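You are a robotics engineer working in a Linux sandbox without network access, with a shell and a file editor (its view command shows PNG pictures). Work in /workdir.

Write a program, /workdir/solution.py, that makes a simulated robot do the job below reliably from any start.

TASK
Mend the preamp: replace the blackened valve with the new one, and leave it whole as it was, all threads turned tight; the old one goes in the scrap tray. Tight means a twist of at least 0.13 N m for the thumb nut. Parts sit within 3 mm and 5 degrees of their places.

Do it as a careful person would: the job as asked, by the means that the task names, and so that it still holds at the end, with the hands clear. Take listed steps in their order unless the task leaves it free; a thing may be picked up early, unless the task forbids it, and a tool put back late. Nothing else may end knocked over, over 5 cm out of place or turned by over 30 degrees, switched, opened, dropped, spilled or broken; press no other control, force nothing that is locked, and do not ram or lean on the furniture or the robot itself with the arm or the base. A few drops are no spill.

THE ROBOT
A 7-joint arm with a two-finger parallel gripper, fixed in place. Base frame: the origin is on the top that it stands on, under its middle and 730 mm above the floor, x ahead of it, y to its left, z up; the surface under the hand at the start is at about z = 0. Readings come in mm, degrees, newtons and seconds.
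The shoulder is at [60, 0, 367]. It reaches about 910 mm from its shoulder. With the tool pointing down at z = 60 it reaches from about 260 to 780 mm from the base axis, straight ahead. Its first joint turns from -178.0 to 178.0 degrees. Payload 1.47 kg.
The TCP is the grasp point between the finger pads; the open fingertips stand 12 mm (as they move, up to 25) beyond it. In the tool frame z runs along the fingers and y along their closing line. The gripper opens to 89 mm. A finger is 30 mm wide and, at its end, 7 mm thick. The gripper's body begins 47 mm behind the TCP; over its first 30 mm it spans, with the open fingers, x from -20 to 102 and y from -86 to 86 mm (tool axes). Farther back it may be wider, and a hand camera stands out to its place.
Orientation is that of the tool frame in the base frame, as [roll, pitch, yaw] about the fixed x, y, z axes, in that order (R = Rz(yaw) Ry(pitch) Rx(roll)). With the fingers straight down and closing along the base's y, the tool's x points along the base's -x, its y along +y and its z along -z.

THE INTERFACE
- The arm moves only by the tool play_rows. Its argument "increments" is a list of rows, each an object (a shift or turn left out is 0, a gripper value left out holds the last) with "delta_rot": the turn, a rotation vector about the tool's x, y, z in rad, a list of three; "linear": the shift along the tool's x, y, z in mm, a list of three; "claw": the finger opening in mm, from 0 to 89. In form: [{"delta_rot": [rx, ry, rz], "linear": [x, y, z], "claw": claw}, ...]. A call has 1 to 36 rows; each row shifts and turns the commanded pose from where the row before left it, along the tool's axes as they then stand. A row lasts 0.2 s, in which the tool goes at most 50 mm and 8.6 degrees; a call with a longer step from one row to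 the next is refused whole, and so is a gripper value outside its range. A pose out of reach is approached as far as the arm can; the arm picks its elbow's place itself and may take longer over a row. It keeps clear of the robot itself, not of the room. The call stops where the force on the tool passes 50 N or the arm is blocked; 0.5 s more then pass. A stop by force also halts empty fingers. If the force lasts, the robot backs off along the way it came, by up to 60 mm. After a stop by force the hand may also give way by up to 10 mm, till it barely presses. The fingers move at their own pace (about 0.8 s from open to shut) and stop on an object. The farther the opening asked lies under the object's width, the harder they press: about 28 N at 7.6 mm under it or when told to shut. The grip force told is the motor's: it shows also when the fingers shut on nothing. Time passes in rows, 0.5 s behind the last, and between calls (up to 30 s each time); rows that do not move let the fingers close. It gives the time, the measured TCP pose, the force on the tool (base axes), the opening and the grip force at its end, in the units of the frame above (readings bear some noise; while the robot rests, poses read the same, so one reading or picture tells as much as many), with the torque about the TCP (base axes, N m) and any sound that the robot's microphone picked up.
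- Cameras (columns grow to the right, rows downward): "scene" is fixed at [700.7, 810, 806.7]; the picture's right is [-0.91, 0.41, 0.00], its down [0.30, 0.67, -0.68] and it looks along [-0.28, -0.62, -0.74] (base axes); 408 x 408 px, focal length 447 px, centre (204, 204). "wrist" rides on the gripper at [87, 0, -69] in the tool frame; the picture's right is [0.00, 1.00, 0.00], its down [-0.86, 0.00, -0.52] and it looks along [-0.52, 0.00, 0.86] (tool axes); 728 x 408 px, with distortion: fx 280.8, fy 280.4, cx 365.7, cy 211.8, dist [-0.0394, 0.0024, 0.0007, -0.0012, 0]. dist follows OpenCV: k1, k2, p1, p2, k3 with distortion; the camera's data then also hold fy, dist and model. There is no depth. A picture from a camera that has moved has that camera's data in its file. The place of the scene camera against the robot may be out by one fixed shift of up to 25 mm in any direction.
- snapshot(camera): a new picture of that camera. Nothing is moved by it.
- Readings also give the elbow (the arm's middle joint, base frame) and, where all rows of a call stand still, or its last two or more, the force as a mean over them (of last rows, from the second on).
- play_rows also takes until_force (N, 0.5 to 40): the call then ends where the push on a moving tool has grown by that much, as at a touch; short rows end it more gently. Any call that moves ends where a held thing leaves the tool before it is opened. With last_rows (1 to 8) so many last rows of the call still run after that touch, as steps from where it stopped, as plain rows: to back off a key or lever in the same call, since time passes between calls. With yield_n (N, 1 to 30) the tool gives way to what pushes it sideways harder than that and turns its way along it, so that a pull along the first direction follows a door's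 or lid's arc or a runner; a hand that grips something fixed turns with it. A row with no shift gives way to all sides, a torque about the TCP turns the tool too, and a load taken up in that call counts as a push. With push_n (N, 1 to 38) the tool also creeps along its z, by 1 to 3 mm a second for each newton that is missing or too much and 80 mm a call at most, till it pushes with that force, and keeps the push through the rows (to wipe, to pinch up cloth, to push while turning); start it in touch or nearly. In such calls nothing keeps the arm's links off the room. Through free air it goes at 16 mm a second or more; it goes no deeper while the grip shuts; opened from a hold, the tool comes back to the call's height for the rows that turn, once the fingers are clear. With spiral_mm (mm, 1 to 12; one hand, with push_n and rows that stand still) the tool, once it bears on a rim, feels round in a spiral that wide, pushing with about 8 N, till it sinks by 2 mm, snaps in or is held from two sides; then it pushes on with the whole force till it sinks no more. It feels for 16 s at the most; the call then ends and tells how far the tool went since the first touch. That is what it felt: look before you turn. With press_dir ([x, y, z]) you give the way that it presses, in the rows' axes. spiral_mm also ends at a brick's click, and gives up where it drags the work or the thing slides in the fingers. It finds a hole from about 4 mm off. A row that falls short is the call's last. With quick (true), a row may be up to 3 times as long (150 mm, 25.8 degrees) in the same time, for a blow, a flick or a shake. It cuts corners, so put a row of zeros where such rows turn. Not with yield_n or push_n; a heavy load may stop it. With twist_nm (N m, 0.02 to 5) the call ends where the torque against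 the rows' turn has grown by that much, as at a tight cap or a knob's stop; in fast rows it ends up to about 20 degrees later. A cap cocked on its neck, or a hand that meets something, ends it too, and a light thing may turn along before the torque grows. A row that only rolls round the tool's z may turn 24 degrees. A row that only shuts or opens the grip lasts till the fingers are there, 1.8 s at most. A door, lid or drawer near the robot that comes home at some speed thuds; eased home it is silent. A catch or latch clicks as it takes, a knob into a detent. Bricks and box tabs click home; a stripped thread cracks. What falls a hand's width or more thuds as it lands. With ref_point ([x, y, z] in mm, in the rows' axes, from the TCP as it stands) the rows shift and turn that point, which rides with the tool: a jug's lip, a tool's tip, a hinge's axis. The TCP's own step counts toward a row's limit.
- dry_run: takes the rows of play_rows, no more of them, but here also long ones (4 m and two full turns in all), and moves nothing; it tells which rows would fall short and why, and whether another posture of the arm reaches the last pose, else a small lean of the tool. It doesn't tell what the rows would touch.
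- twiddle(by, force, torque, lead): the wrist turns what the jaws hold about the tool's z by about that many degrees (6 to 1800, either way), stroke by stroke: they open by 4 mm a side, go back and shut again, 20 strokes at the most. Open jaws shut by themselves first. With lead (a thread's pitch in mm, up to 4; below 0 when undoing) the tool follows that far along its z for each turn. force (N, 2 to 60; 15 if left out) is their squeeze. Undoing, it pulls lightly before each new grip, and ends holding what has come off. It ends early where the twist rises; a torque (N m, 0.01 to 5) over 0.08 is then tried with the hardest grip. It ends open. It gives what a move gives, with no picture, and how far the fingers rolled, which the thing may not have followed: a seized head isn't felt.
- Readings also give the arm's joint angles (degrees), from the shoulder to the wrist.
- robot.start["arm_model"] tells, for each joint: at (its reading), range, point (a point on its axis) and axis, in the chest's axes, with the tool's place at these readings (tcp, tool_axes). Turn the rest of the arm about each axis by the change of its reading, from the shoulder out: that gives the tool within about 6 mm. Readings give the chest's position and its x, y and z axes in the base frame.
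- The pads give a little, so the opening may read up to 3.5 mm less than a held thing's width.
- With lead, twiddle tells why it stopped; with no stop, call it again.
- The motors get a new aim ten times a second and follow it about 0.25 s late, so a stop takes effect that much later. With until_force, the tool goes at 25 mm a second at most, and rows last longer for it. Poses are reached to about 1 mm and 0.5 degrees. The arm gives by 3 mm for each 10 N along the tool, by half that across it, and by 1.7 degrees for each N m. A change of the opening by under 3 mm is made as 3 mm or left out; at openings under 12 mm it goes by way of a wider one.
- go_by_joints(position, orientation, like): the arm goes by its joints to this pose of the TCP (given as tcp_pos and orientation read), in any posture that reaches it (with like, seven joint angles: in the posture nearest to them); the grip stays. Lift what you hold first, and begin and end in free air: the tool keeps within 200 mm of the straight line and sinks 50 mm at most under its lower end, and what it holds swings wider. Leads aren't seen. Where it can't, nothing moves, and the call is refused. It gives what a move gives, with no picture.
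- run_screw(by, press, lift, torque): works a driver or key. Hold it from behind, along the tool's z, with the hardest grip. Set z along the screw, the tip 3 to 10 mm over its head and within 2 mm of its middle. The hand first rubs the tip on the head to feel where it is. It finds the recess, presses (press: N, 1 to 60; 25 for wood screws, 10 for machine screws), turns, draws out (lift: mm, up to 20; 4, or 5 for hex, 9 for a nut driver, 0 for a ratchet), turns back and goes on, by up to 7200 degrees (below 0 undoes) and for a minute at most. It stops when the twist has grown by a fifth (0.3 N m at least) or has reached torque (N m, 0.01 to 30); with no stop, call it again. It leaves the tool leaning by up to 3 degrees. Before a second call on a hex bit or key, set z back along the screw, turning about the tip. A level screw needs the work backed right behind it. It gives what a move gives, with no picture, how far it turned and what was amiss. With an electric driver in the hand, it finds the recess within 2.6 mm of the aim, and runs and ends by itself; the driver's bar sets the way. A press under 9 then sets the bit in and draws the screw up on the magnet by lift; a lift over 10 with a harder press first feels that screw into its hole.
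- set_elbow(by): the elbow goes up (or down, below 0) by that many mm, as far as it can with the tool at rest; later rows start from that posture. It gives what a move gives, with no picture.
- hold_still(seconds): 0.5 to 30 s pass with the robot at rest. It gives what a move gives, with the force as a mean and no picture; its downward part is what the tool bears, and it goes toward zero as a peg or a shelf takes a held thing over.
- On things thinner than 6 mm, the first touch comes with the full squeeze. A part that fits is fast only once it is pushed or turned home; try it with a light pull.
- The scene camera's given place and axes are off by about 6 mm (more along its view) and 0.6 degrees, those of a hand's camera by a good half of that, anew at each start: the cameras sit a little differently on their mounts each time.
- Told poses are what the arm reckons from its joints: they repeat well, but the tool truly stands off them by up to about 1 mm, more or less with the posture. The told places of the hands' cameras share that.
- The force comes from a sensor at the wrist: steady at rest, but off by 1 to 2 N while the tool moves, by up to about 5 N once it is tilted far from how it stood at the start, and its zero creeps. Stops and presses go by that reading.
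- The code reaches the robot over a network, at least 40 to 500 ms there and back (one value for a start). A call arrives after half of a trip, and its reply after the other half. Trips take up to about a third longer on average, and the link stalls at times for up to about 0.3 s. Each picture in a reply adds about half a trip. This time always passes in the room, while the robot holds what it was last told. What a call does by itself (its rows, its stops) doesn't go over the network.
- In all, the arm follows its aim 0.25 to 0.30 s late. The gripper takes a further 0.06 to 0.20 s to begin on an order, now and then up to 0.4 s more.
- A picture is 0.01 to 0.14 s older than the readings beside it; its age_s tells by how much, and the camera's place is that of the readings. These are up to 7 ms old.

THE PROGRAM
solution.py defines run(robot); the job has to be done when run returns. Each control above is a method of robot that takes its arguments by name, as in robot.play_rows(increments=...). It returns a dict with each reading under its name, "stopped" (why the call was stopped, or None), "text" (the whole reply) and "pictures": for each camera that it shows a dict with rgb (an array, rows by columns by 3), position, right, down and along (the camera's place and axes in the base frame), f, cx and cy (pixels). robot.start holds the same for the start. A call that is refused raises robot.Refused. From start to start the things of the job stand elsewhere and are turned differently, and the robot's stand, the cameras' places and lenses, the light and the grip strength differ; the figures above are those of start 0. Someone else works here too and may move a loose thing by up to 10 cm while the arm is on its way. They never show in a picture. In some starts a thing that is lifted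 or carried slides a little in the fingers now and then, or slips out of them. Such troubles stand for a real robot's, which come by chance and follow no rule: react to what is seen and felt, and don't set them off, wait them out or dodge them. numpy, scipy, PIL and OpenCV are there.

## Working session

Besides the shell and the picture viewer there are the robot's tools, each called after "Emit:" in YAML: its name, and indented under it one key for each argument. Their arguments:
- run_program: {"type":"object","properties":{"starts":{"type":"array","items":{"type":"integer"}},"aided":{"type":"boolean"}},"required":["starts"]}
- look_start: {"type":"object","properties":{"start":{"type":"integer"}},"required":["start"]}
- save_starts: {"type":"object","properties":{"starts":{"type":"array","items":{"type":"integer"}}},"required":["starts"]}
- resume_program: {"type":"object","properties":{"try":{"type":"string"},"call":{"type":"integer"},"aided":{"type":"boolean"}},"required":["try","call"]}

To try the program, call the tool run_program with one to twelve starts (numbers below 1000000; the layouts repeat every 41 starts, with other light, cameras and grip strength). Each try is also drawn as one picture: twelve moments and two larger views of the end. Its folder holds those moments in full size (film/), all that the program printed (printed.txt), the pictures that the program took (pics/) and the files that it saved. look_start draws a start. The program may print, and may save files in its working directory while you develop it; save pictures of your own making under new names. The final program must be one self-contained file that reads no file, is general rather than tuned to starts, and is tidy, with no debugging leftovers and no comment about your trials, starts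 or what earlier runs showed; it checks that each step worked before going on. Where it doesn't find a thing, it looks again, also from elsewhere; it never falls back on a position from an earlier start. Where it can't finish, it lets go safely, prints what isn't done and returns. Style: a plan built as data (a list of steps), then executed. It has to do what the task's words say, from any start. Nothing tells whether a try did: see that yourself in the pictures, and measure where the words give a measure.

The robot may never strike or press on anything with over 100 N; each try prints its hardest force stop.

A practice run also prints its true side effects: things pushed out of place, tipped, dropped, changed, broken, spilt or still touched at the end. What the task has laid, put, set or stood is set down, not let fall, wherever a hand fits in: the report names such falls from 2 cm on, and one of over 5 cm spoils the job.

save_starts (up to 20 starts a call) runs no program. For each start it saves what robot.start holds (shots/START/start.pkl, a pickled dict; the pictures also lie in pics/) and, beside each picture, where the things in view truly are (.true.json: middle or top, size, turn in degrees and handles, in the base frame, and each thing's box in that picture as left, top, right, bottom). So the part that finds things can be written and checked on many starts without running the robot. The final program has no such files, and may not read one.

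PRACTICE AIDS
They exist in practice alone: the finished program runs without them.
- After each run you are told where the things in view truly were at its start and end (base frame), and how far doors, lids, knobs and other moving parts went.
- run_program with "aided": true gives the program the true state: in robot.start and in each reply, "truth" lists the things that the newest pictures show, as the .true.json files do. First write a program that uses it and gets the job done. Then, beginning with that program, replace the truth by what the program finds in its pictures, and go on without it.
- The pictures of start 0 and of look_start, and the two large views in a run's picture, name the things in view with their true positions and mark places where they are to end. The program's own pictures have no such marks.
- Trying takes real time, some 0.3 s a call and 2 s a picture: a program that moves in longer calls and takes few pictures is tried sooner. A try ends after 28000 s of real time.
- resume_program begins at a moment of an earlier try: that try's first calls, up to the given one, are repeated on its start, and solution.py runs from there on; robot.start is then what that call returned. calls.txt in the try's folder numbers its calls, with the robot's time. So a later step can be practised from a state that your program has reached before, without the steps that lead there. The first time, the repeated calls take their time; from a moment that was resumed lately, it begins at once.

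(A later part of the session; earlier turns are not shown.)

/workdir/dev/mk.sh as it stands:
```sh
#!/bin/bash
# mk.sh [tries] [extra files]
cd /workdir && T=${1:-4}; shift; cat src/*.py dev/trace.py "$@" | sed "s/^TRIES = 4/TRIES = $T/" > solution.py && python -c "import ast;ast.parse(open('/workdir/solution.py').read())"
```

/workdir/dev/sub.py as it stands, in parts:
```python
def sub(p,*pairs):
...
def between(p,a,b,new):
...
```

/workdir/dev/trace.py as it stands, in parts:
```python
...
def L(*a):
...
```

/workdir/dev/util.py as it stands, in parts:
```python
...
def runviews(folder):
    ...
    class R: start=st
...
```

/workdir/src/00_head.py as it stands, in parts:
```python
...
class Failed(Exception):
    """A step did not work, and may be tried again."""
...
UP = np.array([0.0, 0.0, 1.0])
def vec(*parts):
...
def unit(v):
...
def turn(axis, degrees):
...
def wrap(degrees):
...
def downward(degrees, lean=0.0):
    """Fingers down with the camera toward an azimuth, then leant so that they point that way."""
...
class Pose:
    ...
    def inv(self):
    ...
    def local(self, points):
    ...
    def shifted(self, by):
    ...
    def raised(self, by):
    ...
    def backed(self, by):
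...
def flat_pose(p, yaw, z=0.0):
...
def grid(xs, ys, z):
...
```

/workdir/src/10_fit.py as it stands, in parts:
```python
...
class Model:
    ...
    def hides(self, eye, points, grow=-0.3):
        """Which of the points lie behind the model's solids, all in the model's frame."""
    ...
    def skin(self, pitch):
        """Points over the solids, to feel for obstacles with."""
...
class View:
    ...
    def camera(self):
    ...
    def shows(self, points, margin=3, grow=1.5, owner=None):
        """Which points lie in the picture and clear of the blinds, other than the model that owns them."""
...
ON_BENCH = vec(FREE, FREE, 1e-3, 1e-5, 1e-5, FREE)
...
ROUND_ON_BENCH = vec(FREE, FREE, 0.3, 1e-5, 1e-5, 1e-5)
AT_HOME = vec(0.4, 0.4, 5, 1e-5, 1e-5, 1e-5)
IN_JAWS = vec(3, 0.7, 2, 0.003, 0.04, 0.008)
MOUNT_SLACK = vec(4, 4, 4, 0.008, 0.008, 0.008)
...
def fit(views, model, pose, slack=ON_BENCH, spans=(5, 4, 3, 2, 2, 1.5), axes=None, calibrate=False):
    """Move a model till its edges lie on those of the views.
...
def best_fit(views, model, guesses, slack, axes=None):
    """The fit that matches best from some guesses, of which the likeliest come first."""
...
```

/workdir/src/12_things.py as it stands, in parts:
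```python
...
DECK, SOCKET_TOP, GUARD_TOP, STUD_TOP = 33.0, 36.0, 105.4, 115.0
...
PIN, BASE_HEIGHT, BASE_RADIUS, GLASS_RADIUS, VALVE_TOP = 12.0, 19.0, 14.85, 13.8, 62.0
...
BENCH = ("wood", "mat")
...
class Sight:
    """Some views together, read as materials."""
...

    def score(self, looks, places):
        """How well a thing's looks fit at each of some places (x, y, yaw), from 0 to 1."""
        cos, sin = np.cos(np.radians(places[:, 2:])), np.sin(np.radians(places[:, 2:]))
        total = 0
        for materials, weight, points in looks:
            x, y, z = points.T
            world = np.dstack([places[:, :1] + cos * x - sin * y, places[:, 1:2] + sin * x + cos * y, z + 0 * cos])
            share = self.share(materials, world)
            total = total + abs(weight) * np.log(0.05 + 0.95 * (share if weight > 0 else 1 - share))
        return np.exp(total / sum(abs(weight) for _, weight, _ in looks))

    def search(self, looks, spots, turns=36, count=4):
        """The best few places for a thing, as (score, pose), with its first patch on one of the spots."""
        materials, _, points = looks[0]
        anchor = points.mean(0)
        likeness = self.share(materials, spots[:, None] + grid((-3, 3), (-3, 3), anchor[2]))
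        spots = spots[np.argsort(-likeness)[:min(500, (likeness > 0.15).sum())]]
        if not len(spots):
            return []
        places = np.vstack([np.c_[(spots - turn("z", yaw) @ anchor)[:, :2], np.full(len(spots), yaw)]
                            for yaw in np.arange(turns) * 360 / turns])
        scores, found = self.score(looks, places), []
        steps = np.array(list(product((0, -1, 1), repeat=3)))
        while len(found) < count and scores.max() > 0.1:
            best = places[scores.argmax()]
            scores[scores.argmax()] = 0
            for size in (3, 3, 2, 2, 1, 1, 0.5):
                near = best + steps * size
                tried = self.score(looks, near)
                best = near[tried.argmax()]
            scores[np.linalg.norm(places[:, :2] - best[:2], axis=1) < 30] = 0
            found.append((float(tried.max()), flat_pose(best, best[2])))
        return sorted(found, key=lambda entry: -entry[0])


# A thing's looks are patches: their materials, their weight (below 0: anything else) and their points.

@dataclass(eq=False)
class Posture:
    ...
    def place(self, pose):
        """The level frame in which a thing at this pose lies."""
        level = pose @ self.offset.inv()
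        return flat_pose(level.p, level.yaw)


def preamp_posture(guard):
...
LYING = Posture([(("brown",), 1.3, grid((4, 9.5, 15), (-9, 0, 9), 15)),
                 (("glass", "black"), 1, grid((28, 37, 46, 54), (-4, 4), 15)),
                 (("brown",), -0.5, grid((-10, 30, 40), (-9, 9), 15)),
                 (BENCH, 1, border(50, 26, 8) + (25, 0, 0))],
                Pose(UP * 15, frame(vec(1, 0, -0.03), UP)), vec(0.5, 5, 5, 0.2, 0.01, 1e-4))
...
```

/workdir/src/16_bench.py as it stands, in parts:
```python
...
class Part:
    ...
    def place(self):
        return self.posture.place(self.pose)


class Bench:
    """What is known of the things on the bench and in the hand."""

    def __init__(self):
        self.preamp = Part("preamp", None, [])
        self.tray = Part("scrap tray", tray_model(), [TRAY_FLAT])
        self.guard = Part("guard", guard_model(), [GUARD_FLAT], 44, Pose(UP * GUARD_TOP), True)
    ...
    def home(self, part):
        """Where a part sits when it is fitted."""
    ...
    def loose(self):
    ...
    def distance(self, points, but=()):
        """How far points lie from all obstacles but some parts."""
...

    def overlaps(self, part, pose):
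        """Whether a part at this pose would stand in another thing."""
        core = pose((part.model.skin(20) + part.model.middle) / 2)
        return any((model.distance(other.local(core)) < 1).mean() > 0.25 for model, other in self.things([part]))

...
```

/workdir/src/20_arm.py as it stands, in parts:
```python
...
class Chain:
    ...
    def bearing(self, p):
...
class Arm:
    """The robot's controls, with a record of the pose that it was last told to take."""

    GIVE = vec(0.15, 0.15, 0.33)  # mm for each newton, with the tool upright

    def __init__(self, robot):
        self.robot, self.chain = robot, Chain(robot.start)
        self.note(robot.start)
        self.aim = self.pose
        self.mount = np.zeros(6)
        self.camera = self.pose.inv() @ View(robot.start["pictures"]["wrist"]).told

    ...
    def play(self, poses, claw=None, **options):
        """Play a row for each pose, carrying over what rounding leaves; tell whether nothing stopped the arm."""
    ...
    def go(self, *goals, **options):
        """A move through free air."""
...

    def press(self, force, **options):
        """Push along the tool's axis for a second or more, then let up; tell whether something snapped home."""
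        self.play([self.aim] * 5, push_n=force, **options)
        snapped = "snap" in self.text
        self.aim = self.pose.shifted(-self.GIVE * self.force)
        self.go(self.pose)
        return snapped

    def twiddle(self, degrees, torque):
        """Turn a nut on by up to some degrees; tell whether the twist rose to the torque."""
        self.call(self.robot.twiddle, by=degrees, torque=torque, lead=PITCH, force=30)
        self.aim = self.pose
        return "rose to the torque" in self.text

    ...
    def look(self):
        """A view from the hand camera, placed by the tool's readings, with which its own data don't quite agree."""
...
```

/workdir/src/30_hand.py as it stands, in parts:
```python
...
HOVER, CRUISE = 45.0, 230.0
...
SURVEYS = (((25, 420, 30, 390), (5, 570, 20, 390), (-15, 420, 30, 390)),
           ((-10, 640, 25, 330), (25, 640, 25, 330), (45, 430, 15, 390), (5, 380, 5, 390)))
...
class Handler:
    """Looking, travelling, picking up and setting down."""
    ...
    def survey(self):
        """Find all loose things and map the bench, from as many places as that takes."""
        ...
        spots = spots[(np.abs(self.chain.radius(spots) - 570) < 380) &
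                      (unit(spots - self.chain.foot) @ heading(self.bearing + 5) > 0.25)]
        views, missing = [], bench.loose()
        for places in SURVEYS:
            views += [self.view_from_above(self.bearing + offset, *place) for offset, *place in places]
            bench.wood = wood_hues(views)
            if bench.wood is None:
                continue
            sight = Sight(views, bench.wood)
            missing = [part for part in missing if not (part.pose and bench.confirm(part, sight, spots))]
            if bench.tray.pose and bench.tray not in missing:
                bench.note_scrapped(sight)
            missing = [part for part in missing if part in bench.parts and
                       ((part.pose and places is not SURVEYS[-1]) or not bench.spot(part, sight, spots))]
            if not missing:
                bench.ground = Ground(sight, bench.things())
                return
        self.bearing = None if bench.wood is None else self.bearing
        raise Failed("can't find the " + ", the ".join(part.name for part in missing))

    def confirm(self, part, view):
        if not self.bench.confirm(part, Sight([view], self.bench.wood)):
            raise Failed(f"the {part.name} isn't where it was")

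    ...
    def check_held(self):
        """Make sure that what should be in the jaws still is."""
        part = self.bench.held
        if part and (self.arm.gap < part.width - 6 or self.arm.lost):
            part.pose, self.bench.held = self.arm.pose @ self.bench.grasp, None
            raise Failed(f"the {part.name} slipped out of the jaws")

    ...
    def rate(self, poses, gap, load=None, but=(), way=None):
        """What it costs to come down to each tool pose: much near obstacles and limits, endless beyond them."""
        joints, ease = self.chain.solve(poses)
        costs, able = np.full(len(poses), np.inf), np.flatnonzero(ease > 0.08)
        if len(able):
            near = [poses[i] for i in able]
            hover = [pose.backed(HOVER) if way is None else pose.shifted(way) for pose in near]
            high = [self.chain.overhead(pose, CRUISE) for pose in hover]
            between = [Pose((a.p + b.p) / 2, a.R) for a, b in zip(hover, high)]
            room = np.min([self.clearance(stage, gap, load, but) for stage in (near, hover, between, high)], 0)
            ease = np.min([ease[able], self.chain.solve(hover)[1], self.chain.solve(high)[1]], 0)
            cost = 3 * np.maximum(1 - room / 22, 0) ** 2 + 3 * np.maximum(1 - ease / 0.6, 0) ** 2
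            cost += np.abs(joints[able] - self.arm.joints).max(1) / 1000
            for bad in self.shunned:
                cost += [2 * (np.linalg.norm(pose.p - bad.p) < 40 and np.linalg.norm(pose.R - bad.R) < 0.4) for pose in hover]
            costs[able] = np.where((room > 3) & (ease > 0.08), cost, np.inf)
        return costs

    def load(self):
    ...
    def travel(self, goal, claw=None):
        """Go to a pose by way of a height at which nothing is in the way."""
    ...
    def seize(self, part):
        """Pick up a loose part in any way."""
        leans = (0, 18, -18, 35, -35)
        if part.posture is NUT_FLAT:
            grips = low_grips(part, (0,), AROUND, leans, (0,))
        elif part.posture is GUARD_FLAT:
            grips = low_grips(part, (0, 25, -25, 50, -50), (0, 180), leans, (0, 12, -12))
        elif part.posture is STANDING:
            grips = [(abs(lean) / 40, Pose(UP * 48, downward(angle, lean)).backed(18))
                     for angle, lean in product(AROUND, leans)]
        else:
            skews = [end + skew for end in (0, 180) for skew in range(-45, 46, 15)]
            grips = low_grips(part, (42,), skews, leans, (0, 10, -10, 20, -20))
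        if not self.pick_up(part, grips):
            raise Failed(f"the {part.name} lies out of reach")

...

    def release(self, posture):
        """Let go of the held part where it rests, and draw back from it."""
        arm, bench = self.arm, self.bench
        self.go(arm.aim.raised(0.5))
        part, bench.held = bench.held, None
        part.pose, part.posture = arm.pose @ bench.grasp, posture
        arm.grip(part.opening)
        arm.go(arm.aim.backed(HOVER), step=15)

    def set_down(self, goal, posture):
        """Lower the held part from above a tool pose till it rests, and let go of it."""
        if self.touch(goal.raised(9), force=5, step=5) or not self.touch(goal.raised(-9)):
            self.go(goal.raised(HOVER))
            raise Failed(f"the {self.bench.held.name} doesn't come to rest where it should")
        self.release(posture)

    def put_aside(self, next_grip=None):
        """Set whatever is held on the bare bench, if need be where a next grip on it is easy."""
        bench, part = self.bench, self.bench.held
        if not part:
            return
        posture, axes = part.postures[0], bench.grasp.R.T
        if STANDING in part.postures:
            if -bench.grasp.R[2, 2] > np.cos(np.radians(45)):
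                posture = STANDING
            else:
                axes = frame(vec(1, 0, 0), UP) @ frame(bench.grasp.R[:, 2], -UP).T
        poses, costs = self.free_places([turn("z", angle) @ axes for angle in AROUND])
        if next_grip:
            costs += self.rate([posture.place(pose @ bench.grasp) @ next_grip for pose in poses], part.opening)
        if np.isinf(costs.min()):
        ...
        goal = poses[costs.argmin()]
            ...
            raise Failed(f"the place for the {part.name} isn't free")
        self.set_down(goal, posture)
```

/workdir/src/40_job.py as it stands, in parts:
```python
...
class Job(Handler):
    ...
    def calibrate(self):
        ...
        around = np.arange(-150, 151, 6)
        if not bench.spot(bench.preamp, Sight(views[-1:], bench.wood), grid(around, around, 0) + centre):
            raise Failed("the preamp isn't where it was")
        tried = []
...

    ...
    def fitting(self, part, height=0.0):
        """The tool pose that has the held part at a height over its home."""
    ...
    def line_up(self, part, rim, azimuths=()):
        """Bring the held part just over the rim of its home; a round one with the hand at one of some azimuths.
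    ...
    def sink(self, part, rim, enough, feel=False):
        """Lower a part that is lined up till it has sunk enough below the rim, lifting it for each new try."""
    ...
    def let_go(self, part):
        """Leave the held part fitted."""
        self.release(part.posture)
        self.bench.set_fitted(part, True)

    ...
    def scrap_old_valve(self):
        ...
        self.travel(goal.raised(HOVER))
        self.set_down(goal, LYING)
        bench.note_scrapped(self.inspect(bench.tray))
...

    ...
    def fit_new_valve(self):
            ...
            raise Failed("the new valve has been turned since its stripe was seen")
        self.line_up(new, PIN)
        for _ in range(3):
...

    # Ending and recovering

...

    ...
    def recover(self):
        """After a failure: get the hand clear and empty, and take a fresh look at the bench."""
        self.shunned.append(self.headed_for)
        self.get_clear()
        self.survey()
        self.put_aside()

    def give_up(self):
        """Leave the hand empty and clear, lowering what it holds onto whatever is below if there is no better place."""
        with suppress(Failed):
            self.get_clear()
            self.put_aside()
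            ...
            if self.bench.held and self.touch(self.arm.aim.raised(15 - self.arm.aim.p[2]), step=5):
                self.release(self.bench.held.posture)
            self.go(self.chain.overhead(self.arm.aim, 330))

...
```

View /workdir/dev/t.png

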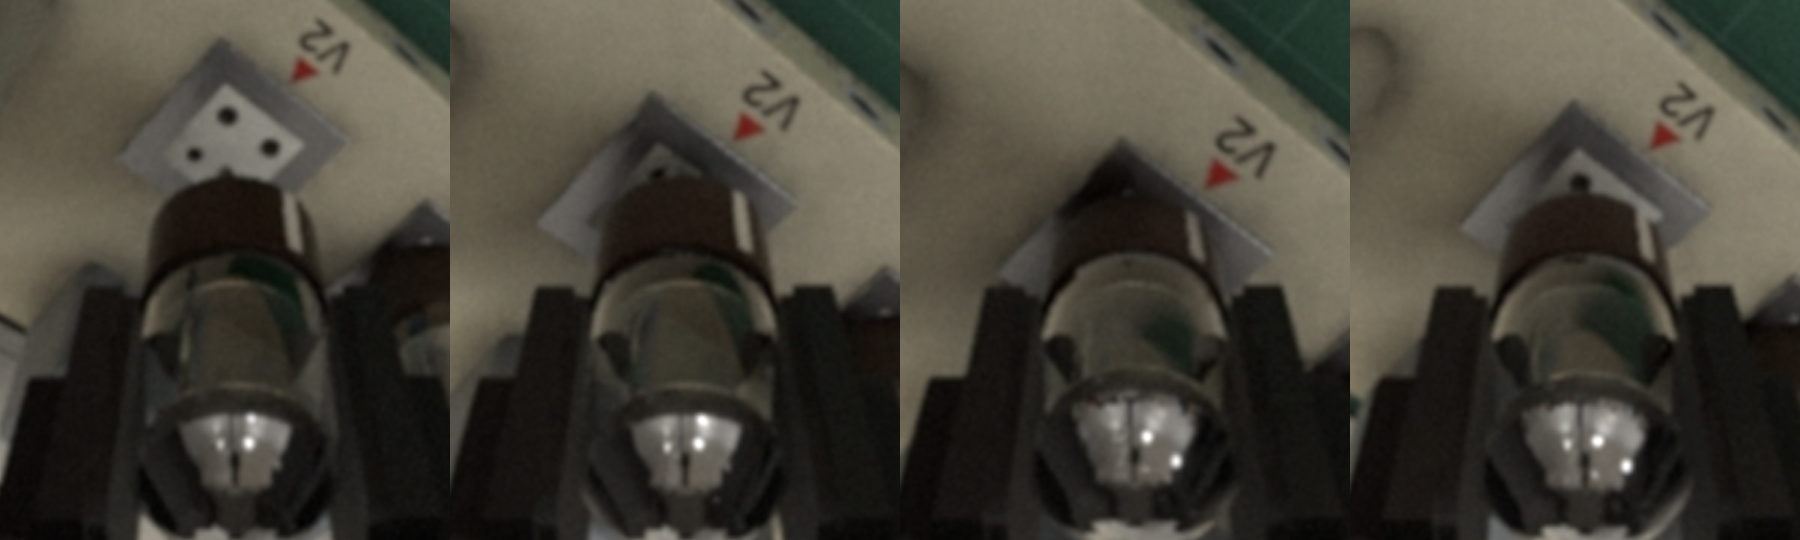

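```bash
cd /workdir && sed -n '369,388p' runs/038_start4/trace.txt | grep '^#' | sed -e 's/, /,/g' -e 's/  */ /g' | cut -c1-150; sed -n '/#315/,/#324/p' runs/038_start4/trace.txt | grep '^#' | sed -e 's/, /,/g' -e 's/  */ /g' | cut -c1-150
```

```text
#290 522.70 touch<touch<sink {'until_force': 4} [603.1,139.6,101.1] az 173.50 q7 -158 F [0.0,0.6,0.3] Mz 0.03 gap 27.80 STOP stopped in row 5: the for
#291 524.50 press<fit_new_valve {'push_n': 15,'yield_n': 2} [604.3,138.9,96.4] az 173.10 q7 -157 F [-1.0,0.0,9.4] Mz -0.13 gap 27.80 
#292 525.40 press<fit_new_valve [604.1,138.8,96.5] az 173.10 q7 -157 F [2.7,0.0,3.3] Mz -0.15 gap 27.80 
#293 527.10 press<fit_new_valve {'push_n': 20,'yield_n': 2} [606.1,138.8,93.8] az 173.20 q7 -157 F [-0.9,-0.9,17.5] Mz -0.03 gap 27.80 
#294 528.10 press<fit_new_valve [605.2,139.0,93.9] az 173.50 q7 -157 F [3.5,1.1,7.6] Mz -0.09 gap 27.80 
#295 529.80 press<fit_new_valve {'push_n': 24,'yield_n': 2} [606.2,139.2,90.7] az 173.50 q7 -157 F [-3.7,-0.8,23.4] Mz 0.00 gap 27.80 
#296 530.70 press<fit_new_valve [604.2,139.3,90.2] az 173.50 q7 -157 F [2.8,1.7,8.2] Mz 0.03 gap 27.80 heard: snap
#297 532.50 press<fit_new_valve {'push_n': 28,'yield_n': 2} [604.1,139.0,89.7] az 173.50 q7 -157 F [-1.0,0.1,24.4] Mz 0.04 gap 27.80 
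#298 533.50 press<fit_new_valve [603.5,139.3,89.9] az 173.60 q7 -157 F [7.8,2.3,9.0] Mz 0.01 gap 27.80 
#299 535.20 press<fit_new_valve {'push_n': 30,'yield_n': 2} [604.1,139.0,89.4] az 173.70 q7 -157 F [1.9,1.0,25.9] Mz 0.00 gap 27.80 
#300 536.10 press<fit_new_valve [603.9,139.0,89.5] az 173.60 q7 -157 F [9.1,2.6,9.3] Mz 0.02 gap 27.80 
#301 538.20 fit_new_valve [591.0,137.4,91.2] az 173.50 q7 -156 F [5.5,2.3,-13.9] Mz 0.09 gap 27.80 
#303 look
#304 541.50 settle<sink<fit_new_valve [586.8,137.4,104.3] az 173.30 q7 -156 F [0.0,0.5,-0.2] Mz 0.03 gap 27.80 heard: pop
#305 543.20 settle<sink<fit_new_valve [591.0,139.1,108.5] az 173.30 q7 -156 F [0.0,0.6,-0.3] Mz 0.03 gap 27.80 
#306 544.10 settle<sink<fit_new_valve [593.8,139.9,111.0] az 173.30 q7 -156 F [-0.2,0.6,-0.3] Mz 0.03 gap 27.80 
#307 546.40 touch<touch<sink {'until_force': 4} [594.5,140.1,102.3] az 173.30 q7 -156 F [0.0,0.5,0.7] Mz 0.02 gap 27.80 STOP stopped in row 6: the for
#308 548.10 press<fit_new_valve {'push_n': 15,'yield_n': 2} [596.8,140.3,101.9] az 173.40 q7 -156 F [-1.5,-0.4,14.1] Mz 0.06 gap 27.80 
#315 557.00 press<fit_new_valve [593.8,139.2,101.1] az 173.80 q7 -156 F [2.3,1.1,12.3] Mz 0.04 gap 27.80 
#316 558.70 press<fit_new_valve {'push_n': 30,'yield_n': 2} [594.0,139.4,101.0] az 173.80 q7 -156 F [-0.5,0.1,27.9] Mz 0.03 gap 27.80 
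#317 559.70 press<fit_new_valve [590.9,138.5,101.1] az 173.80 q7 -156 F [2.7,1.0,13.4] Mz 0.01 gap 27.80 
#318 561.70 fit_new_valve [586.0,137.5,107.6] az 173.80 q7 -155 F [-0.2,0.6,-0.4] Mz 0.04 gap 27.80 
#320 look
#321 564.20 settle<sink<fit_new_valve [582.9,138.9,109.8] az 173.80 q7 -155 F [0.0,0.6,-0.3] Mz 0.02 gap 27.80 
#322 565.20 settle<sink<fit_new_valve [587.3,139.6,115.3] az 173.80 q7 -155 F [-0.2,0.4,-0.2] Mz 0.02 gap 27.80 
#323 566.20 settle<sink<fit_new_valve [589.4,140.1,116.9] az 173.80 q7 -155 F [-0.1,0.4,-0.3] Mz 0.03 gap 27.80 
#324 568.20 touch<touch<sink {'until_force': 4} [589.9,140.4,106.1] az 173.80 q7 -155 F [0.0,0.6,-0.1] Mz 0.03 gap 27.80 
```

```bash
cd /workdir && python - <<'EOF'
import sys; sys.path.insert(0,'dev')
from sub import *
sub('src/10_fit.py','''IN_JAWS =''','''NEAR_HOME = vec(4, 4, 5, 0.01, 0.04, 0.04)
IN_JAWS =''')
between('src/12_things.py','    def score(self','# A thing','''    def score(self, looks, places):
        """How well a thing's looks fit at each of some places (x, y, yaw, z), from 0 to 1."""
        x0, y0, yaw, z0 = places.T[..., None]
        cos, sin = np.cos(np.radians(yaw)), np.sin(np.radians(yaw))
        total = 0
        for materials, weight, points in looks:
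            x, y, z = points.T
            share = self.share(materials, np.dstack([x0 + cos * x - sin * y, y0 + sin * x + cos * y, z0 + z]))
            if materials is BENCH:
                share[places[:, 3] > 0] = 0.6
            total = total + abs(weight) * np.log(0.05 + 0.95 * (share if weight > 0 else 1 - share))
        return np.exp(total / sum(abs(weight) for _, weight, _ in looks))

    def search(self, looks, spots, turns=36, count=5):
        """The best few places for a thing, as (score, pose), with its first patch over one of the spots."""
        materials, _, points = looks[0]
        anchor = points.mean(0)
        likeness = self.share(materials, spots[:, None] + grid((-3, 3), (-3, 3), anchor[2]))
        spots = spots[np.argsort(-likeness)[:min(600, (likeness > 0.15).sum())]]
        if not len(spots):
            return []
        places = np.vstack([np.insert(spots - turn("z", yaw) @ anchor * (1, 1, 0), 2, yaw, 1)
                            for yaw in np.arange(turns) * 360 / turns])
        scores, found = self.score(looks, places), []
        steps = np.array(list(product(*[(0, -1, 1)] * 3, (0,))))
        while len(found) < count and scores.max() > 0.1:
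            best = places[scores.argmax()]
            scores[scores.argmax()] = 0
            for size in (3, 3, 2, 2, 1, 1, 0.5):
                near = best + steps * size
                tried = self.score(looks, near)
                best = near[tried.argmax()]
            scores[np.linalg.norm((places - best) * (1, 1, 0, 1), axis=1) < 30] = 0
            found.append((float(tried.max()), flat_pose(best, *best[2:])))
        return sorted(found, key=lambda entry: -entry[0])


''')
sub('src/12_things.py','''        """The level frame in which a thing at this pose lies."""
        level = pose @ self.offset.inv()
        return flat_pose(level.p, level.yaw)
''','''        """The level frame in which a thing at this pose lies: on the bench, or on top of another thing."""
        level = pose @ self.offset.inv()
        return flat_pose(level.p, level.yaw, level.p[2] * (level.p[2] > 3))
''')
sub('src/16_bench.py','''        return self.posture.place(self.pose)

''','''        return self.posture.place(self.pose)

    def lay(self, pose):
        """Note that it lies on the bench under a pose, upright if that is."""
        self.posture = self.postures[-1 if pose.tilt < 45 else 0]
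        place = self.posture.place(pose)
        self.pose = flat_pose(place.p, place.yaw) @ self.posture.offset

''')
between('src/16_bench.py','    def overlaps(self','','''    def shows(self, part, pose, sight):
        """Whether a part at this pose would stand clear of the other things, and be in sight past them."""
        core, things = pose((part.model.skin(20) + part.model.middle) / 2), self.things([part])
        if any((model.distance(other.local(core)) < 1).mean() > 0.25 for model, other in things):
            return False
        hidden = [[model.hides(other.local(view.camera.p), other.local(core), grow=1) for model, other in things]
                  for view in sight.views]
        return not things or np.any(hidden, 1).mean(1).min() < 0.7

    def supports(self, part, spots):
        """Some spots on the bench; for a part that may have been dropped, also those on top of other things."""
        levels = [spots]
        for model, pose in self.things([part]) if part.width and part.pose else []:
            x, y, _ = pose.local(spots).T
            levels += [spots[(x > low[0]) & (x < high[0]) & (y > low[1]) & (y < high[1])] + UP * pose(high)[2]
                       for low, high in model.boxes]
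        return np.vstack(levels)

    def sightings(self, part, postures, sight, spots):
        """The postures and level frames that a part's colours suggest at some spots, the likeliest first."""
        found, spots = [], self.supports(part, spots)
        for posture in postures:
            for score, place in sight.search(posture.looks, spots, posture.turns):
                if score > 0.5 and self.shows(part, place @ posture.offset, sight):
                    if part.pose:
                        score -= min(np.linalg.norm((part.pose.p - place.p)[:2]), 100) / 1000
                        if part in (self.guard, self.tray) and place.R[:, 0] @ part.pose.R[:, 0] < 0:
                            place = place @ flat_pose(0 * UP, 180)
                        if posture.slack is ROUND_ON_BENCH:
                            place = Pose(place.p, turn("z", part.pose.yaw))
                    found.append((score, posture, place))
        return [entry[1:] for entry in sorted(found, key=lambda entry: -entry[0])]

    def spot(self, part, sight, spots):
        """Look for a loose part, in its usual posture, at some spots by its colours; tell whether it is there."""
        for posture, place in self.sightings(part, part.postures[:1], sight, spots):
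            part.pose, part.posture = place @ posture.offset, posture
            return True
        return False

    def guesses(self, part, sight, spots):
        """How a loose part may lie, as posture, slack and poses: as it did, back on its home, or at other spots."""
        yield part.posture, part.posture.slack, [part.place @ part.posture.offset]
        if part.home and np.linalg.norm((self.home(part).p - part.pose.p)[:2]) < 40:
            yield part.postures[-1], NEAR_HOME, [self.home(part).raised(z) for z in (4, 8, 12, 0)]
        if spots is None:
            around = np.arange(-140, 141, 4)
            spots = grid(around, around, 0) + part.pose.p * (1, 1, 0)
        for posture, place in self.sightings(part, part.postures, sight, spots):
            yaws = (0,) if posture.slack is ROUND_ON_BENCH else (0, 6, -6)
            yield posture, posture.slack, [place @ flat_pose((x, y), yaw) @ posture.offset
                                           for y, x, yaw in product((0, 3, -3), (0, 4, -4, 8, -8), yaws)]

    def confirm(self, part, sight, spots=None):
        """Bring a loose part's pose up to date by its edges; tell whether it is near there, or at one of some spots."""
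        best, found, enough = 0.55, None, 0.75 if part is self.preamp else 0.9
        for posture, slack, poses in self.guesses(part, sight, spots):
            pose, match = best_fit(sight.views, part.model, poses, slack)
            if match > best and self.shows(part, pose, sight):
                best, found = match, (pose, posture)
            if best > enough:
                break
            enough = 0.75
        if found:
            part.pose, part.posture = found
        return found is not None


''')
between('src/20_arm.py','    def press(self','    def twiddle','''    def press(self, force, **options):
        """Push along the tool's axis for a second or more, then let up; tell whether something snapped home."""
        self.play([self.aim] * 5, push_n=force, **options)
        heard = self.text
        for _ in range(4):
            if np.linalg.norm(self.force) > 3.5:
                self.go(self.aim.shifted(self.GIVE * self.force))
                heard += self.text
        self.aim = self.pose
        return "snap" in heard

''')
sub('src/20_arm.py','GIVE = vec(0.15, 0.15, 0.33)','GIVE = vec(0.2, 0.2, 0.45)')
sub('src/30_hand.py',
'''            part.pose, self.bench.held = self.arm.pose @ self.bench.grasp, None
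''','''            part.lay(self.arm.pose @ self.bench.grasp)
            self.bench.held = None
''',
'''    def release(self, posture):''','''    def release(self):''',
'''        part.pose, part.posture = arm.pose @ bench.grasp, posture
''','''        part.lay(arm.pose @ bench.grasp)
''',
'def set_down(self, goal, posture):','def set_down(self, goal):',
'        self.release(posture)\n','        self.release()\n',
'        self.set_down(goal, posture)\n','        self.set_down(goal)\n',
'(room > 3) & (ease > 0.08)','(room > 2.4) & (ease > 0.08)',
'''            missing = [part for part in missing if part in bench.parts and
                       ((part.pose and places is not SURVEYS[-1]) or not bench.spot(part, sight, spots))]
''','''            missing = [part for part in missing if part in bench.parts and
                       not (self.look_around(part) if part.pose and bench.ground and places is SURVEYS[0]
                            else bench.spot(part, sight, spots))]
''',
'''    def confirm(self, part, view):''','''    def look_around(self, part):
        """Look closely, from several sides, round the place where a part was; tell whether it is there."""
        centre = part.pose.p * (1, 1, 0) + UP * DECK
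        poses = [Pose(centre, downward(self.chain.bearing(centre) + angle, lean)).backed(CRUISE - 20)
                 for angle, lean in ((0, 0), (90, 15), (-90, 15), (150, 0), (-150, 0), (0, 30))]
        for pose, cost in zip(poses, self.rate(poses, self.arm.gap, self.load(), way=0 * UP)):
            if cost < np.inf:
                self.travel(pose)
                if self.bench.confirm(part, Sight([self.look()], self.bench.wood)):
                    return True
        return False

    def confirm(self, part, view):''',
'''            grips = low_grips(part, (0,), AROUND, leans, (0,))
''','''            grips = [(cost + abs(aside) / 15, grip @ Pose(vec(aside, 0, 0)))
                     for cost, grip in low_grips(part, (0,), AROUND, leans, (0,)) for aside in (0, 9)
                     if not aside or grip.tilt > 179]
''')
sub('src/40_job.py','self.set_down(goal, LYING)','self.set_down(goal)','self.release(part.posture)','self.release()','self.release(self.bench.held.posture)','self.release()',
'Sight(views[-1:], bench.wood)','Sight(views, bench.wood)',
'''        self.survey()
        self.put_aside()
''','''        self.survey()
        self.put_aside()
        for part in self.bench.loose():
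            if part.width and part.place.p[2] > 0:
                self.seize(part)
                self.put_aside()
''',
'''        """After a failure: get the hand clear and empty, and take a fresh look at the bench."""''',
'''        """After a failure: take a fresh look, and set on the bench whatever is held or has fallen onto a thing."""''')
between('src/40_job.py','        self.line_up(new, PIN)','    # Ending','''        if abs(angle or 0) > 2.5:
            bench.grasp = bench.grasp @ flat_pose(0 * UP, 0.6 * angle)
        for _ in range(3):
            self.line_up(new, PIN)
            self.sink(new, PIN, 0.7)
            if self.push_home(new):
                return self.let_go(new)
            self.go(self.arm.aim.raised(PIN + 8), step=3)
        raise Failed("the new valve doesn't go home")

    def push_home(self, valve):
        """Push a valve whose pins have found their holes, harder each time; tell whether it snapped home."""
        for force in (15, 20, 24, 28, 30):
            if self.arm.press(force, yield_n=2):
                return True
            self.check_held()
            if not -8 < self.arm.pose.p[2] - self.fitting(valve).p[2] < PIN - force / 10:
                break
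        return False

''')
EOF
sed -n '/    def survey/,/    def look_around/p' src/30_hand.py; grep -n '_wrap\|def fit\|def best' dev/trace.py | head -3; ls dev/q3.py; cat dev/q3.py
```

```text
    def survey(self):
        """Find all loose things and map the bench, from as many places as that takes."""
        arm, bench = self.arm, self.bench
        arm.go(self.chain.overhead(arm.aim, 330), claw=None if bench.held else 0)
        start = self.chain.bearing(arm.aim.p)
        for offset in (0, -60, 60, -120, 120):
            if self.bearing is None:
                self.bearing = self.mat_bearing(self.view_from_above(np.clip(start + offset, -170, 170), 430, 30, 390))
        if self.bearing is None:
            raise Failed("the cutting mat is not to be seen")
        span = np.arange(-1000, 1000, 6)
        spots = grid(span, span, 0)
        spots = spots[(np.abs(self.chain.radius(spots) - 570) < 380) &
                      (unit(spots - self.chain.foot) @ heading(self.bearing + 5) > 0.25)]
        views, missing = [], bench.loose()
        for places in SURVEYS:
            views += [self.view_from_above(self.bearing + offset, *place) for offset, *place in places]
            bench.wood = wood_hues(views)
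            if bench.wood is None:
                continue
            sight = Sight(views, bench.wood)
            missing = [part for part in missing if not (part.pose and bench.confirm(part, sight, spots))]
            if bench.tray.pose and bench.tray not in missing:
                bench.note_scrapped(sight)
            missing = [part for part in missing if part in bench.parts and
                       not (self.look_around(part) if part.pose and bench.ground and places is SURVEYS[0]
                            else bench.spot(part, sight, spots))]
            if not missing:
                bench.ground = Ground(sight, bench.things())
                return
        self.bearing = None if bench.wood is None else self.bearing
        raise Failed("can't find the " + ", the ".join(part.name for part in missing))

    def look_around(self, part):
32:def _wrap(cls,name,after):
44:_wrap(Bench,'spot',_seen); _wrap(Bench,'confirm',_seen)
45:_wrap(Handler,'check_grasp',lambda s,r,v,*a:L('   grasp',s.bench.grasp.p,np.degrees(Rotation.from_matrix(s.bench.grasp.R).as_euler('xyz')),'vs home',*([s.bench.home(s.bench.held).local((v.tool@s.bench.grasp).p)] if a else [])))
dev/q3.py
exec(open('/workdir/dev/util.py').read())
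import re,time
span=np.arange(-1000,1000,6); ALL=grid(span,span,0)
for f in sys.argv[1:]:
    V=runviews('/workdir/runs/'+f); ns=sorted(V)
    S=[n for n in ns if V[n].tool.p[2]>380 and n>20]
    for i in range(0,len(S)-2,3):
        vs=[V[n] for n in S[i:i+3]]; b=Bench(); r=vs[0].r; b.wood=wood_hues(vs)
        b.old.home=b.new.home=Pose(vec(30,0,36))
        for p in b.parts:
            fitted,pose=r['parts'][p.name]; p.fitted=fitted; p.pose=pose and Pose(*pose)
        b.set_fitted(b.guard,b.guard.fitted)
        spots=ALL[np.linalg.norm(ALL-b.preamp.pose.p,axis=1)<500]
        out=[]
        for p in b.loose():
            p.posture=p.postures[0] if 'valve' not in p.name else STANDING if p.pose.tilt<30 else SCRAPPED if p is b.old else LYING
        for p in b.loose():
            old=p.pose; p.pose=p.pose.shifted(vec(40,40,0)); t=time.time(); ms=[]
            bf=best_fit
            def best_fit(*a,**k):
                r=bf(*a,**k); ms.append(round(float(r[1]),2)); return r
            ok=b.confirm(p,Sight(vs,b.wood),spots); best_fit=bf
            c=p.pose((0,0,25)) if 'valve' in p.name else p.pose((0,18,0)) if p.name=='preamp' else p.pose.p
            T=[np.linalg.norm(np.array(t.get('centre',t.get('top')))[:2]-c[:2]) for v in vs for t in v.r['truth'] if t['name'].split()[-1]==p.name.split()[-1]]
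            out.append(f"{p.name[:7]} {ok} {ms} e{min(T+[999]):.0f} {time.time()-t:.0f}s")
            if not ok: p.pose=old
        print(f,S[i],'; '.join(out))
```

```bash
cd /workdir && cat > dev/drop.py <<'EOF'


# ---- development: open the jaws on the way, to practise recoveries
_travel0=Handler.travel; _swing0=Arm.swing; _D={}
def _travel(s,goal,claw=None):
    import sys
    if 'rng' not in _D:
        _D['rng']=r=np.random.default_rng(int(s.arm.robot.start['pictures']['scene']['rgb'].sum())+DROPSEED)
        keys=[(n,w) for n in ('left thumb nut','right thumb nut','guard') for w in ('put_aside','line_up')]+[('blackened valve','inspect'),('new valve','line_up')]
        keys=[k for k in keys if DROPONLY in k[0]]
        _D['due']={keys[i] for i in r.choice(len(keys),min(DROPS,len(keys)),replace=False)}
    key=(s.bench.held and s.bench.held.name,sys._getframe(1).f_code.co_name)
    if key in _D['due']: _D['due'].discard(key); _D['now']=key
    return _travel0(s,goal,claw)
def _swing(s,goal,joints):
    key=_D.pop('now',None)
    if not key: return _swing0(s,goal,joints)
    d=max(_D['rng'].uniform(-25,70),0); u=unit((goal.p-s.aim.p)*(1,1,0))
    if key[1]=='line_up': _swing0(s,goal.shifted(-u*d),joints)
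    else: s.go(s.aim.shifted(u*d))
    L('   DROP',key,float(d),s.pose.p); print('DROP',key,round(d)); s.grip(s.gap+14); s.grip(0)
Handler.travel=_travel; Arm.swing=_swing
DROPS,DROPSEED,DROPONLY=3,0,''
EOF
cat > dev/q7.py <<'EOF'
exec(open('/workdir/dev/util.py').read())
from multiprocessing import Pool
def one(f):
    V=runviews(f); ns=sorted(V); vs=[V[k] for k in ns[3:7]]
    for v in vs: v.mount=vs[0].mount
    b=Bench(); b.wood=vs[0].r['wood']
    for p in b.parts:
        p.pose=vs[0].parts[p.name]; p.posture=p.postures[0]
    vs[0].mount[:]=0; around=np.arange(-150,151,6)
    ok=b.spot(b.preamp,Sight(vs,b.wood),grid(around,around,0)+b.preamp.pose.p*(1,1,0)); n=0
    for x, y, yaw in sorted(product((0, 5, -5), (0, 5, -5), (0, 4, -4)), key=np.linalg.norm):
        vs[0].mount[:]=0; n+=1
        pose,match=fit(vs,b.preamp.model,b.preamp.pose@flat_pose((x,y),yaw),ON_BENCH,(14,10,8,6,4,3,2,2,1.5,1.5),calibrate=True)
        if match>.85: break
    return f"{f[-11:]} {ok} n{n} {match:.2f}"
with Pool(6) as P: print('; '.join(P.map(one,sorted(glob.glob('/workdir/runs/03[58]_*')))))
EOF
python dev/q7.py; dev/mk.sh 4 dev/drop.py
```

```text
/035_start0 True n1 0.95; /035_start2 True n27 0.29; /035_start3 True n27 0.32; /035_start5 True n1 0.93; /035_start7 True n1 0.92; /035_start8 True n1 0.91; 038_start10 True n1 0.87; 038_start11 True n1 0.87; 038_start12 True n1 0.93; 038_start13 True n1 0.86; 038_start14 True n1 0.88; 038_start15 True n1 0.87; 038_start16 True n1 0.86; 038_start17 True n1 0.89; 038_start18 True n1 0.94; /038_start4 True n1 0.86; /038_start6 True n1 0.90; /038_start9 True n1 0.93
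```

```bash
cd /workdir && cat > dev/q6.py <<'EOF'
exec(open('/workdir/dev/util.py').read())
for f in ('035_start2','035_start3'):
    V=runviews('/workdir/runs/'+f); ns=sorted(V); vs=[V[k] for k in ns[3:7]]; T=V[ns[8]].parts['preamp']; print(f,ns[:9],T.p,T.yaw,'survey',vs[0].parts['preamp'].p,vs[0].parts['preamp'].yaw,'mount',V[ns[8]].mount)
    for v in vs: v.mount[:]=0
    wood=vs[0].r['wood']
    around=np.arange(-150,151,6); sp=grid(around,around,0)+vs[0].parts['preamp'].p*(1,1,0)
    for sel in ([0],[1],[2],[3],[0,3],[0,1,2,3]):
        S=Sight([vs[i] for i in sel],wood); P=preamp_posture(True)
        print(sel,[(round(s,2),T.local(p.p)[:2],round(wrap(p.yaw-T.yaw))) for s,p in S.search(P.looks,sp)[:3]],'at truth',S.score(P.looks,np.array([[*T.p[:2],T.yaw,0]])),[round(float(S.share(mm,T(pts)[None])[0]),2) for mm,w,pts in P.looks])
EOF
python dev/q6.py
```

```text
035_start2 [4, 7, 10, 14, 18, 22, 26, 31, 81] [507.16 332.2    0.38] -142.17844988869675 survey [508.65 328.63   0.  ] -142.00000000000003 mount [-2.72  0.26 -3.13 -0.   -0.    0.  ]
[0] [(0.86, array([-0.84, -0.06]), 0), (0.71, array([-20.24,  -0.82]), -2), (0.64, array([18.36,  0.58]), 6)] at truth [0.86] [0.95, 0.0, 0.5, 0.99, 0.03, 1.0]
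[1] [(0.86, array([-4.4,  2.7]), -1), (0.77, array([17.31,  2.94]), 2), (0.57, array([-36.55,  66.44]), -100)] at truth [0.82] [0.89, 0.01, 0.48, 0.99, 0.01, 0.88]
[2] [(0.81, array([15.29,  1.98]), 1), (0.62, array([-18.99,  13.33]), -23), (0.5, array([-43.27,   3.76]), -7)] at truth [0.72] [0.99, 0.0, 0.99, 0.0, 0.02, 0.96]
[3] [(0.91, array([-0.97, -1.85]), -1), (0.65, array([-29.06,   4.13]), -8), (0.62, array([43.31,  2.55]), 19)] at truth [0.89] [0.98, 0.0, 0.94, 0.44, 0.01, 0.9]
[0, 3] [(0.89, array([-1.37, -1.55]), -1), (0.72, array([-22.35,  -1.09]), -2), (0.67, array([24.51, -3.28]), 3)] at truth [0.89] [0.97, 0.0, 0.72, 0.71, 0.02, 0.95]
[0, 1, 2, 3] [(0.87, array([-0.84, -0.06]), -1), (0.74, array([15.86,  0.27]), 1), (0.69, array([-22.52,   0.32]), 0)] at truth [0.87] [0.95, 0.0, 0.73, 0.6, 0.02, 0.94]
035_start3 [4, 7, 10, 14, 18, 22, 26, 31, 80] [506.06 319.17  -0.27] -123.02031798855191 survey [504.37 319.     0.  ] -123.00000000000001 mount [ 4.88 -0.85 -3.24 -0.   -0.01 -0.01]
[0] [(0.88, array([4.36, 1.85]), -1), (0.74, array([-17.71,   1.22]), -2), (0.7, array([23.35,  1.08]), 2)] at truth [0.82] [0.89, 0.0, 0.5, 0.99, 0.02, 0.83]
[1] [(0.84, array([ 1.68, -2.28]), 0), (0.7, array([20.67, -3.05]), 2), (0.67, array([-22.32,  -1.78]), 0)] at truth [0.8] [0.92, 0.0, 0.49, 0.89, 0.03, 0.77]
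[2] [(0.9, array([-4.99, -3.03]), 1), (0.71, array([20.12, -2.21]), -1), (0.68, array([-25.22,   8.6 ]), -16)] at truth [0.82] [0.96, 0.0, 1.0, 0.2, 0.02, 0.8]
[3] [(0.78, array([-10.48,   2.94]), -3), (0.7, array([16.73,  3.93]), -1), (0.64, array([-37.89,   5.14]), -14)] at truth [0.72] [0.94, 0.0, 1.0, 0.0, 0.05, 1.0]
[0, 3] [(0.86, array([0.36, 3.42]), 0), (0.73, array([-17.84,   2.33]), -1), (0.71, array([22.81,  1.91]), 2)] at truth [0.85] [0.92, 0.0, 0.75, 0.5, 0.04, 0.91]
[0, 1, 2, 3] [(0.85, array([-1.91, -0.43]), 0), (0.7, array([19.73, -0.68]), 0), (0.69, array([-19.81,  -0.14]), -1)] at truth [0.84] [0.93, 0.0, 0.75, 0.51, 0.03, 0.85]
```

```bash
cd /workdir && cat > dev/q6.py <<'EOF'
exec(open('/workdir/dev/util.py').read())
for f in ('035_start2','035_start3'):
    V=runviews('/workdir/runs/'+f); ns=sorted(V); vs=[V[k] for k in ns[3:7]]; T=V[ns[8]].parts['preamp']
    for v in vs: v.mount=vs[0].mount
    b=Bench(); b.wood=vs[0].r['wood']
    for p in b.parts:
        p.pose=vs[0].parts[p.name]; p.posture=p.postures[0]
    around=np.arange(-150,151,6); S=Sight(vs,b.wood); sp=grid(around,around,0)+b.preamp.pose.p*(1,1,0)
    print([(round(s,2),T.local(p.p)[:2],b.shows(b.preamp,p,S)) for s,p in S.search(b.preamp.postures[0].looks,sp)], [(T.local(p.pose.p),p.name) for p in b.loose()])
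    for p in b.things([b.preamp]):
        core=T((b.preamp.model.skin(20)+b.preamp.model.middle)/2)
        print((p[0].distance(p[1].local(core))<1).mean(),[p[0].hides(p[1].local(v.camera.p),p[1].local(core),grow=1).mean() for v in vs])
    print(b.spot(b.preamp,S,sp),T.local(b.preamp.pose.p))
    print(fit(vs,b.preamp.model,b.preamp.pose,ON_BENCH,(14,10,8,6,4,3,2,2,1.5,1.5),calibrate=True)[1],vs[0].mount)
EOF
python dev/q6.py; grep -A12 '== calib' runs/035_start2/trace.txt | grep -v '^#' | cut -c1-150;  grep 'fit 514' runs/035_start2/trace.txt | head -3
```

```text
[(0.87, array([-0.84, -0.06]), np.True_), (0.74, array([15.86,  0.27]), np.True_), (0.69, array([-22.52,   0.32]), np.True_), (0.56, array([34.28,  1.52]), np.True_), (0.47, array([148.42, -10.22]), np.True_)] [(array([ 1.02,  3.73, -0.38]), 'preamp'), (array([142.53, 221.58,  -0.36]), 'scrap tray'), (array([-19.48, 166.97,  14.58]), 'new valve')]
0.0 [np.float64(0.0), np.float64(0.0), np.float64(0.0), np.float64(0.0)]
0.0 [np.float64(0.0), np.float64(0.0), np.float64(0.0), np.float64(0.0)]
True [-0.84 -0.06 -0.38]
0.8012093726379441 [-2.76  0.33 -3.17 -0.   -0.    0.  ]
[(0.85, array([-1.91, -0.43]), np.True_), (0.7, array([19.73, -0.68]), np.True_), (0.69, array([-19.81,  -0.14]), np.True_), (0.51, array([37.88,  5.68]), np.True_), (0.45, array([-43.09,  15.9 ]), np.True_)] [(array([ 1.06, -1.33,  0.27]), 'preamp'), (array([208.12, 204.88,   0.43]), 'scrap tray'), (array([ 26.96, 176.74,  15.42]), 'new valve')]
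0.0 [np.float64(0.0), np.float64(0.0), np.float64(0.0), np.float64(0.0)]
0.0 [np.float64(0.0), np.float64(0.0), np.float64(0.0), np.float64(0.0)]
True [-1.91 -0.43  0.27]
0.8251748251748252 [ 4.87 -0.86 -3.25 -0.   -0.01 -0.01]
== calibrate the hand camera 2
   fit 514 match 0.80 moved [ 0.18 -2.12 -0.  ] [0.   0.   1.36]
   fit 514 match 0.80 moved [ 0.18 -2.11 -0.  ] [ 0.    0.   -2.64]
   fit 514 match 0.80 moved [ 0.18 -2.11 -0.  ] [0.   0.   5.36]
```

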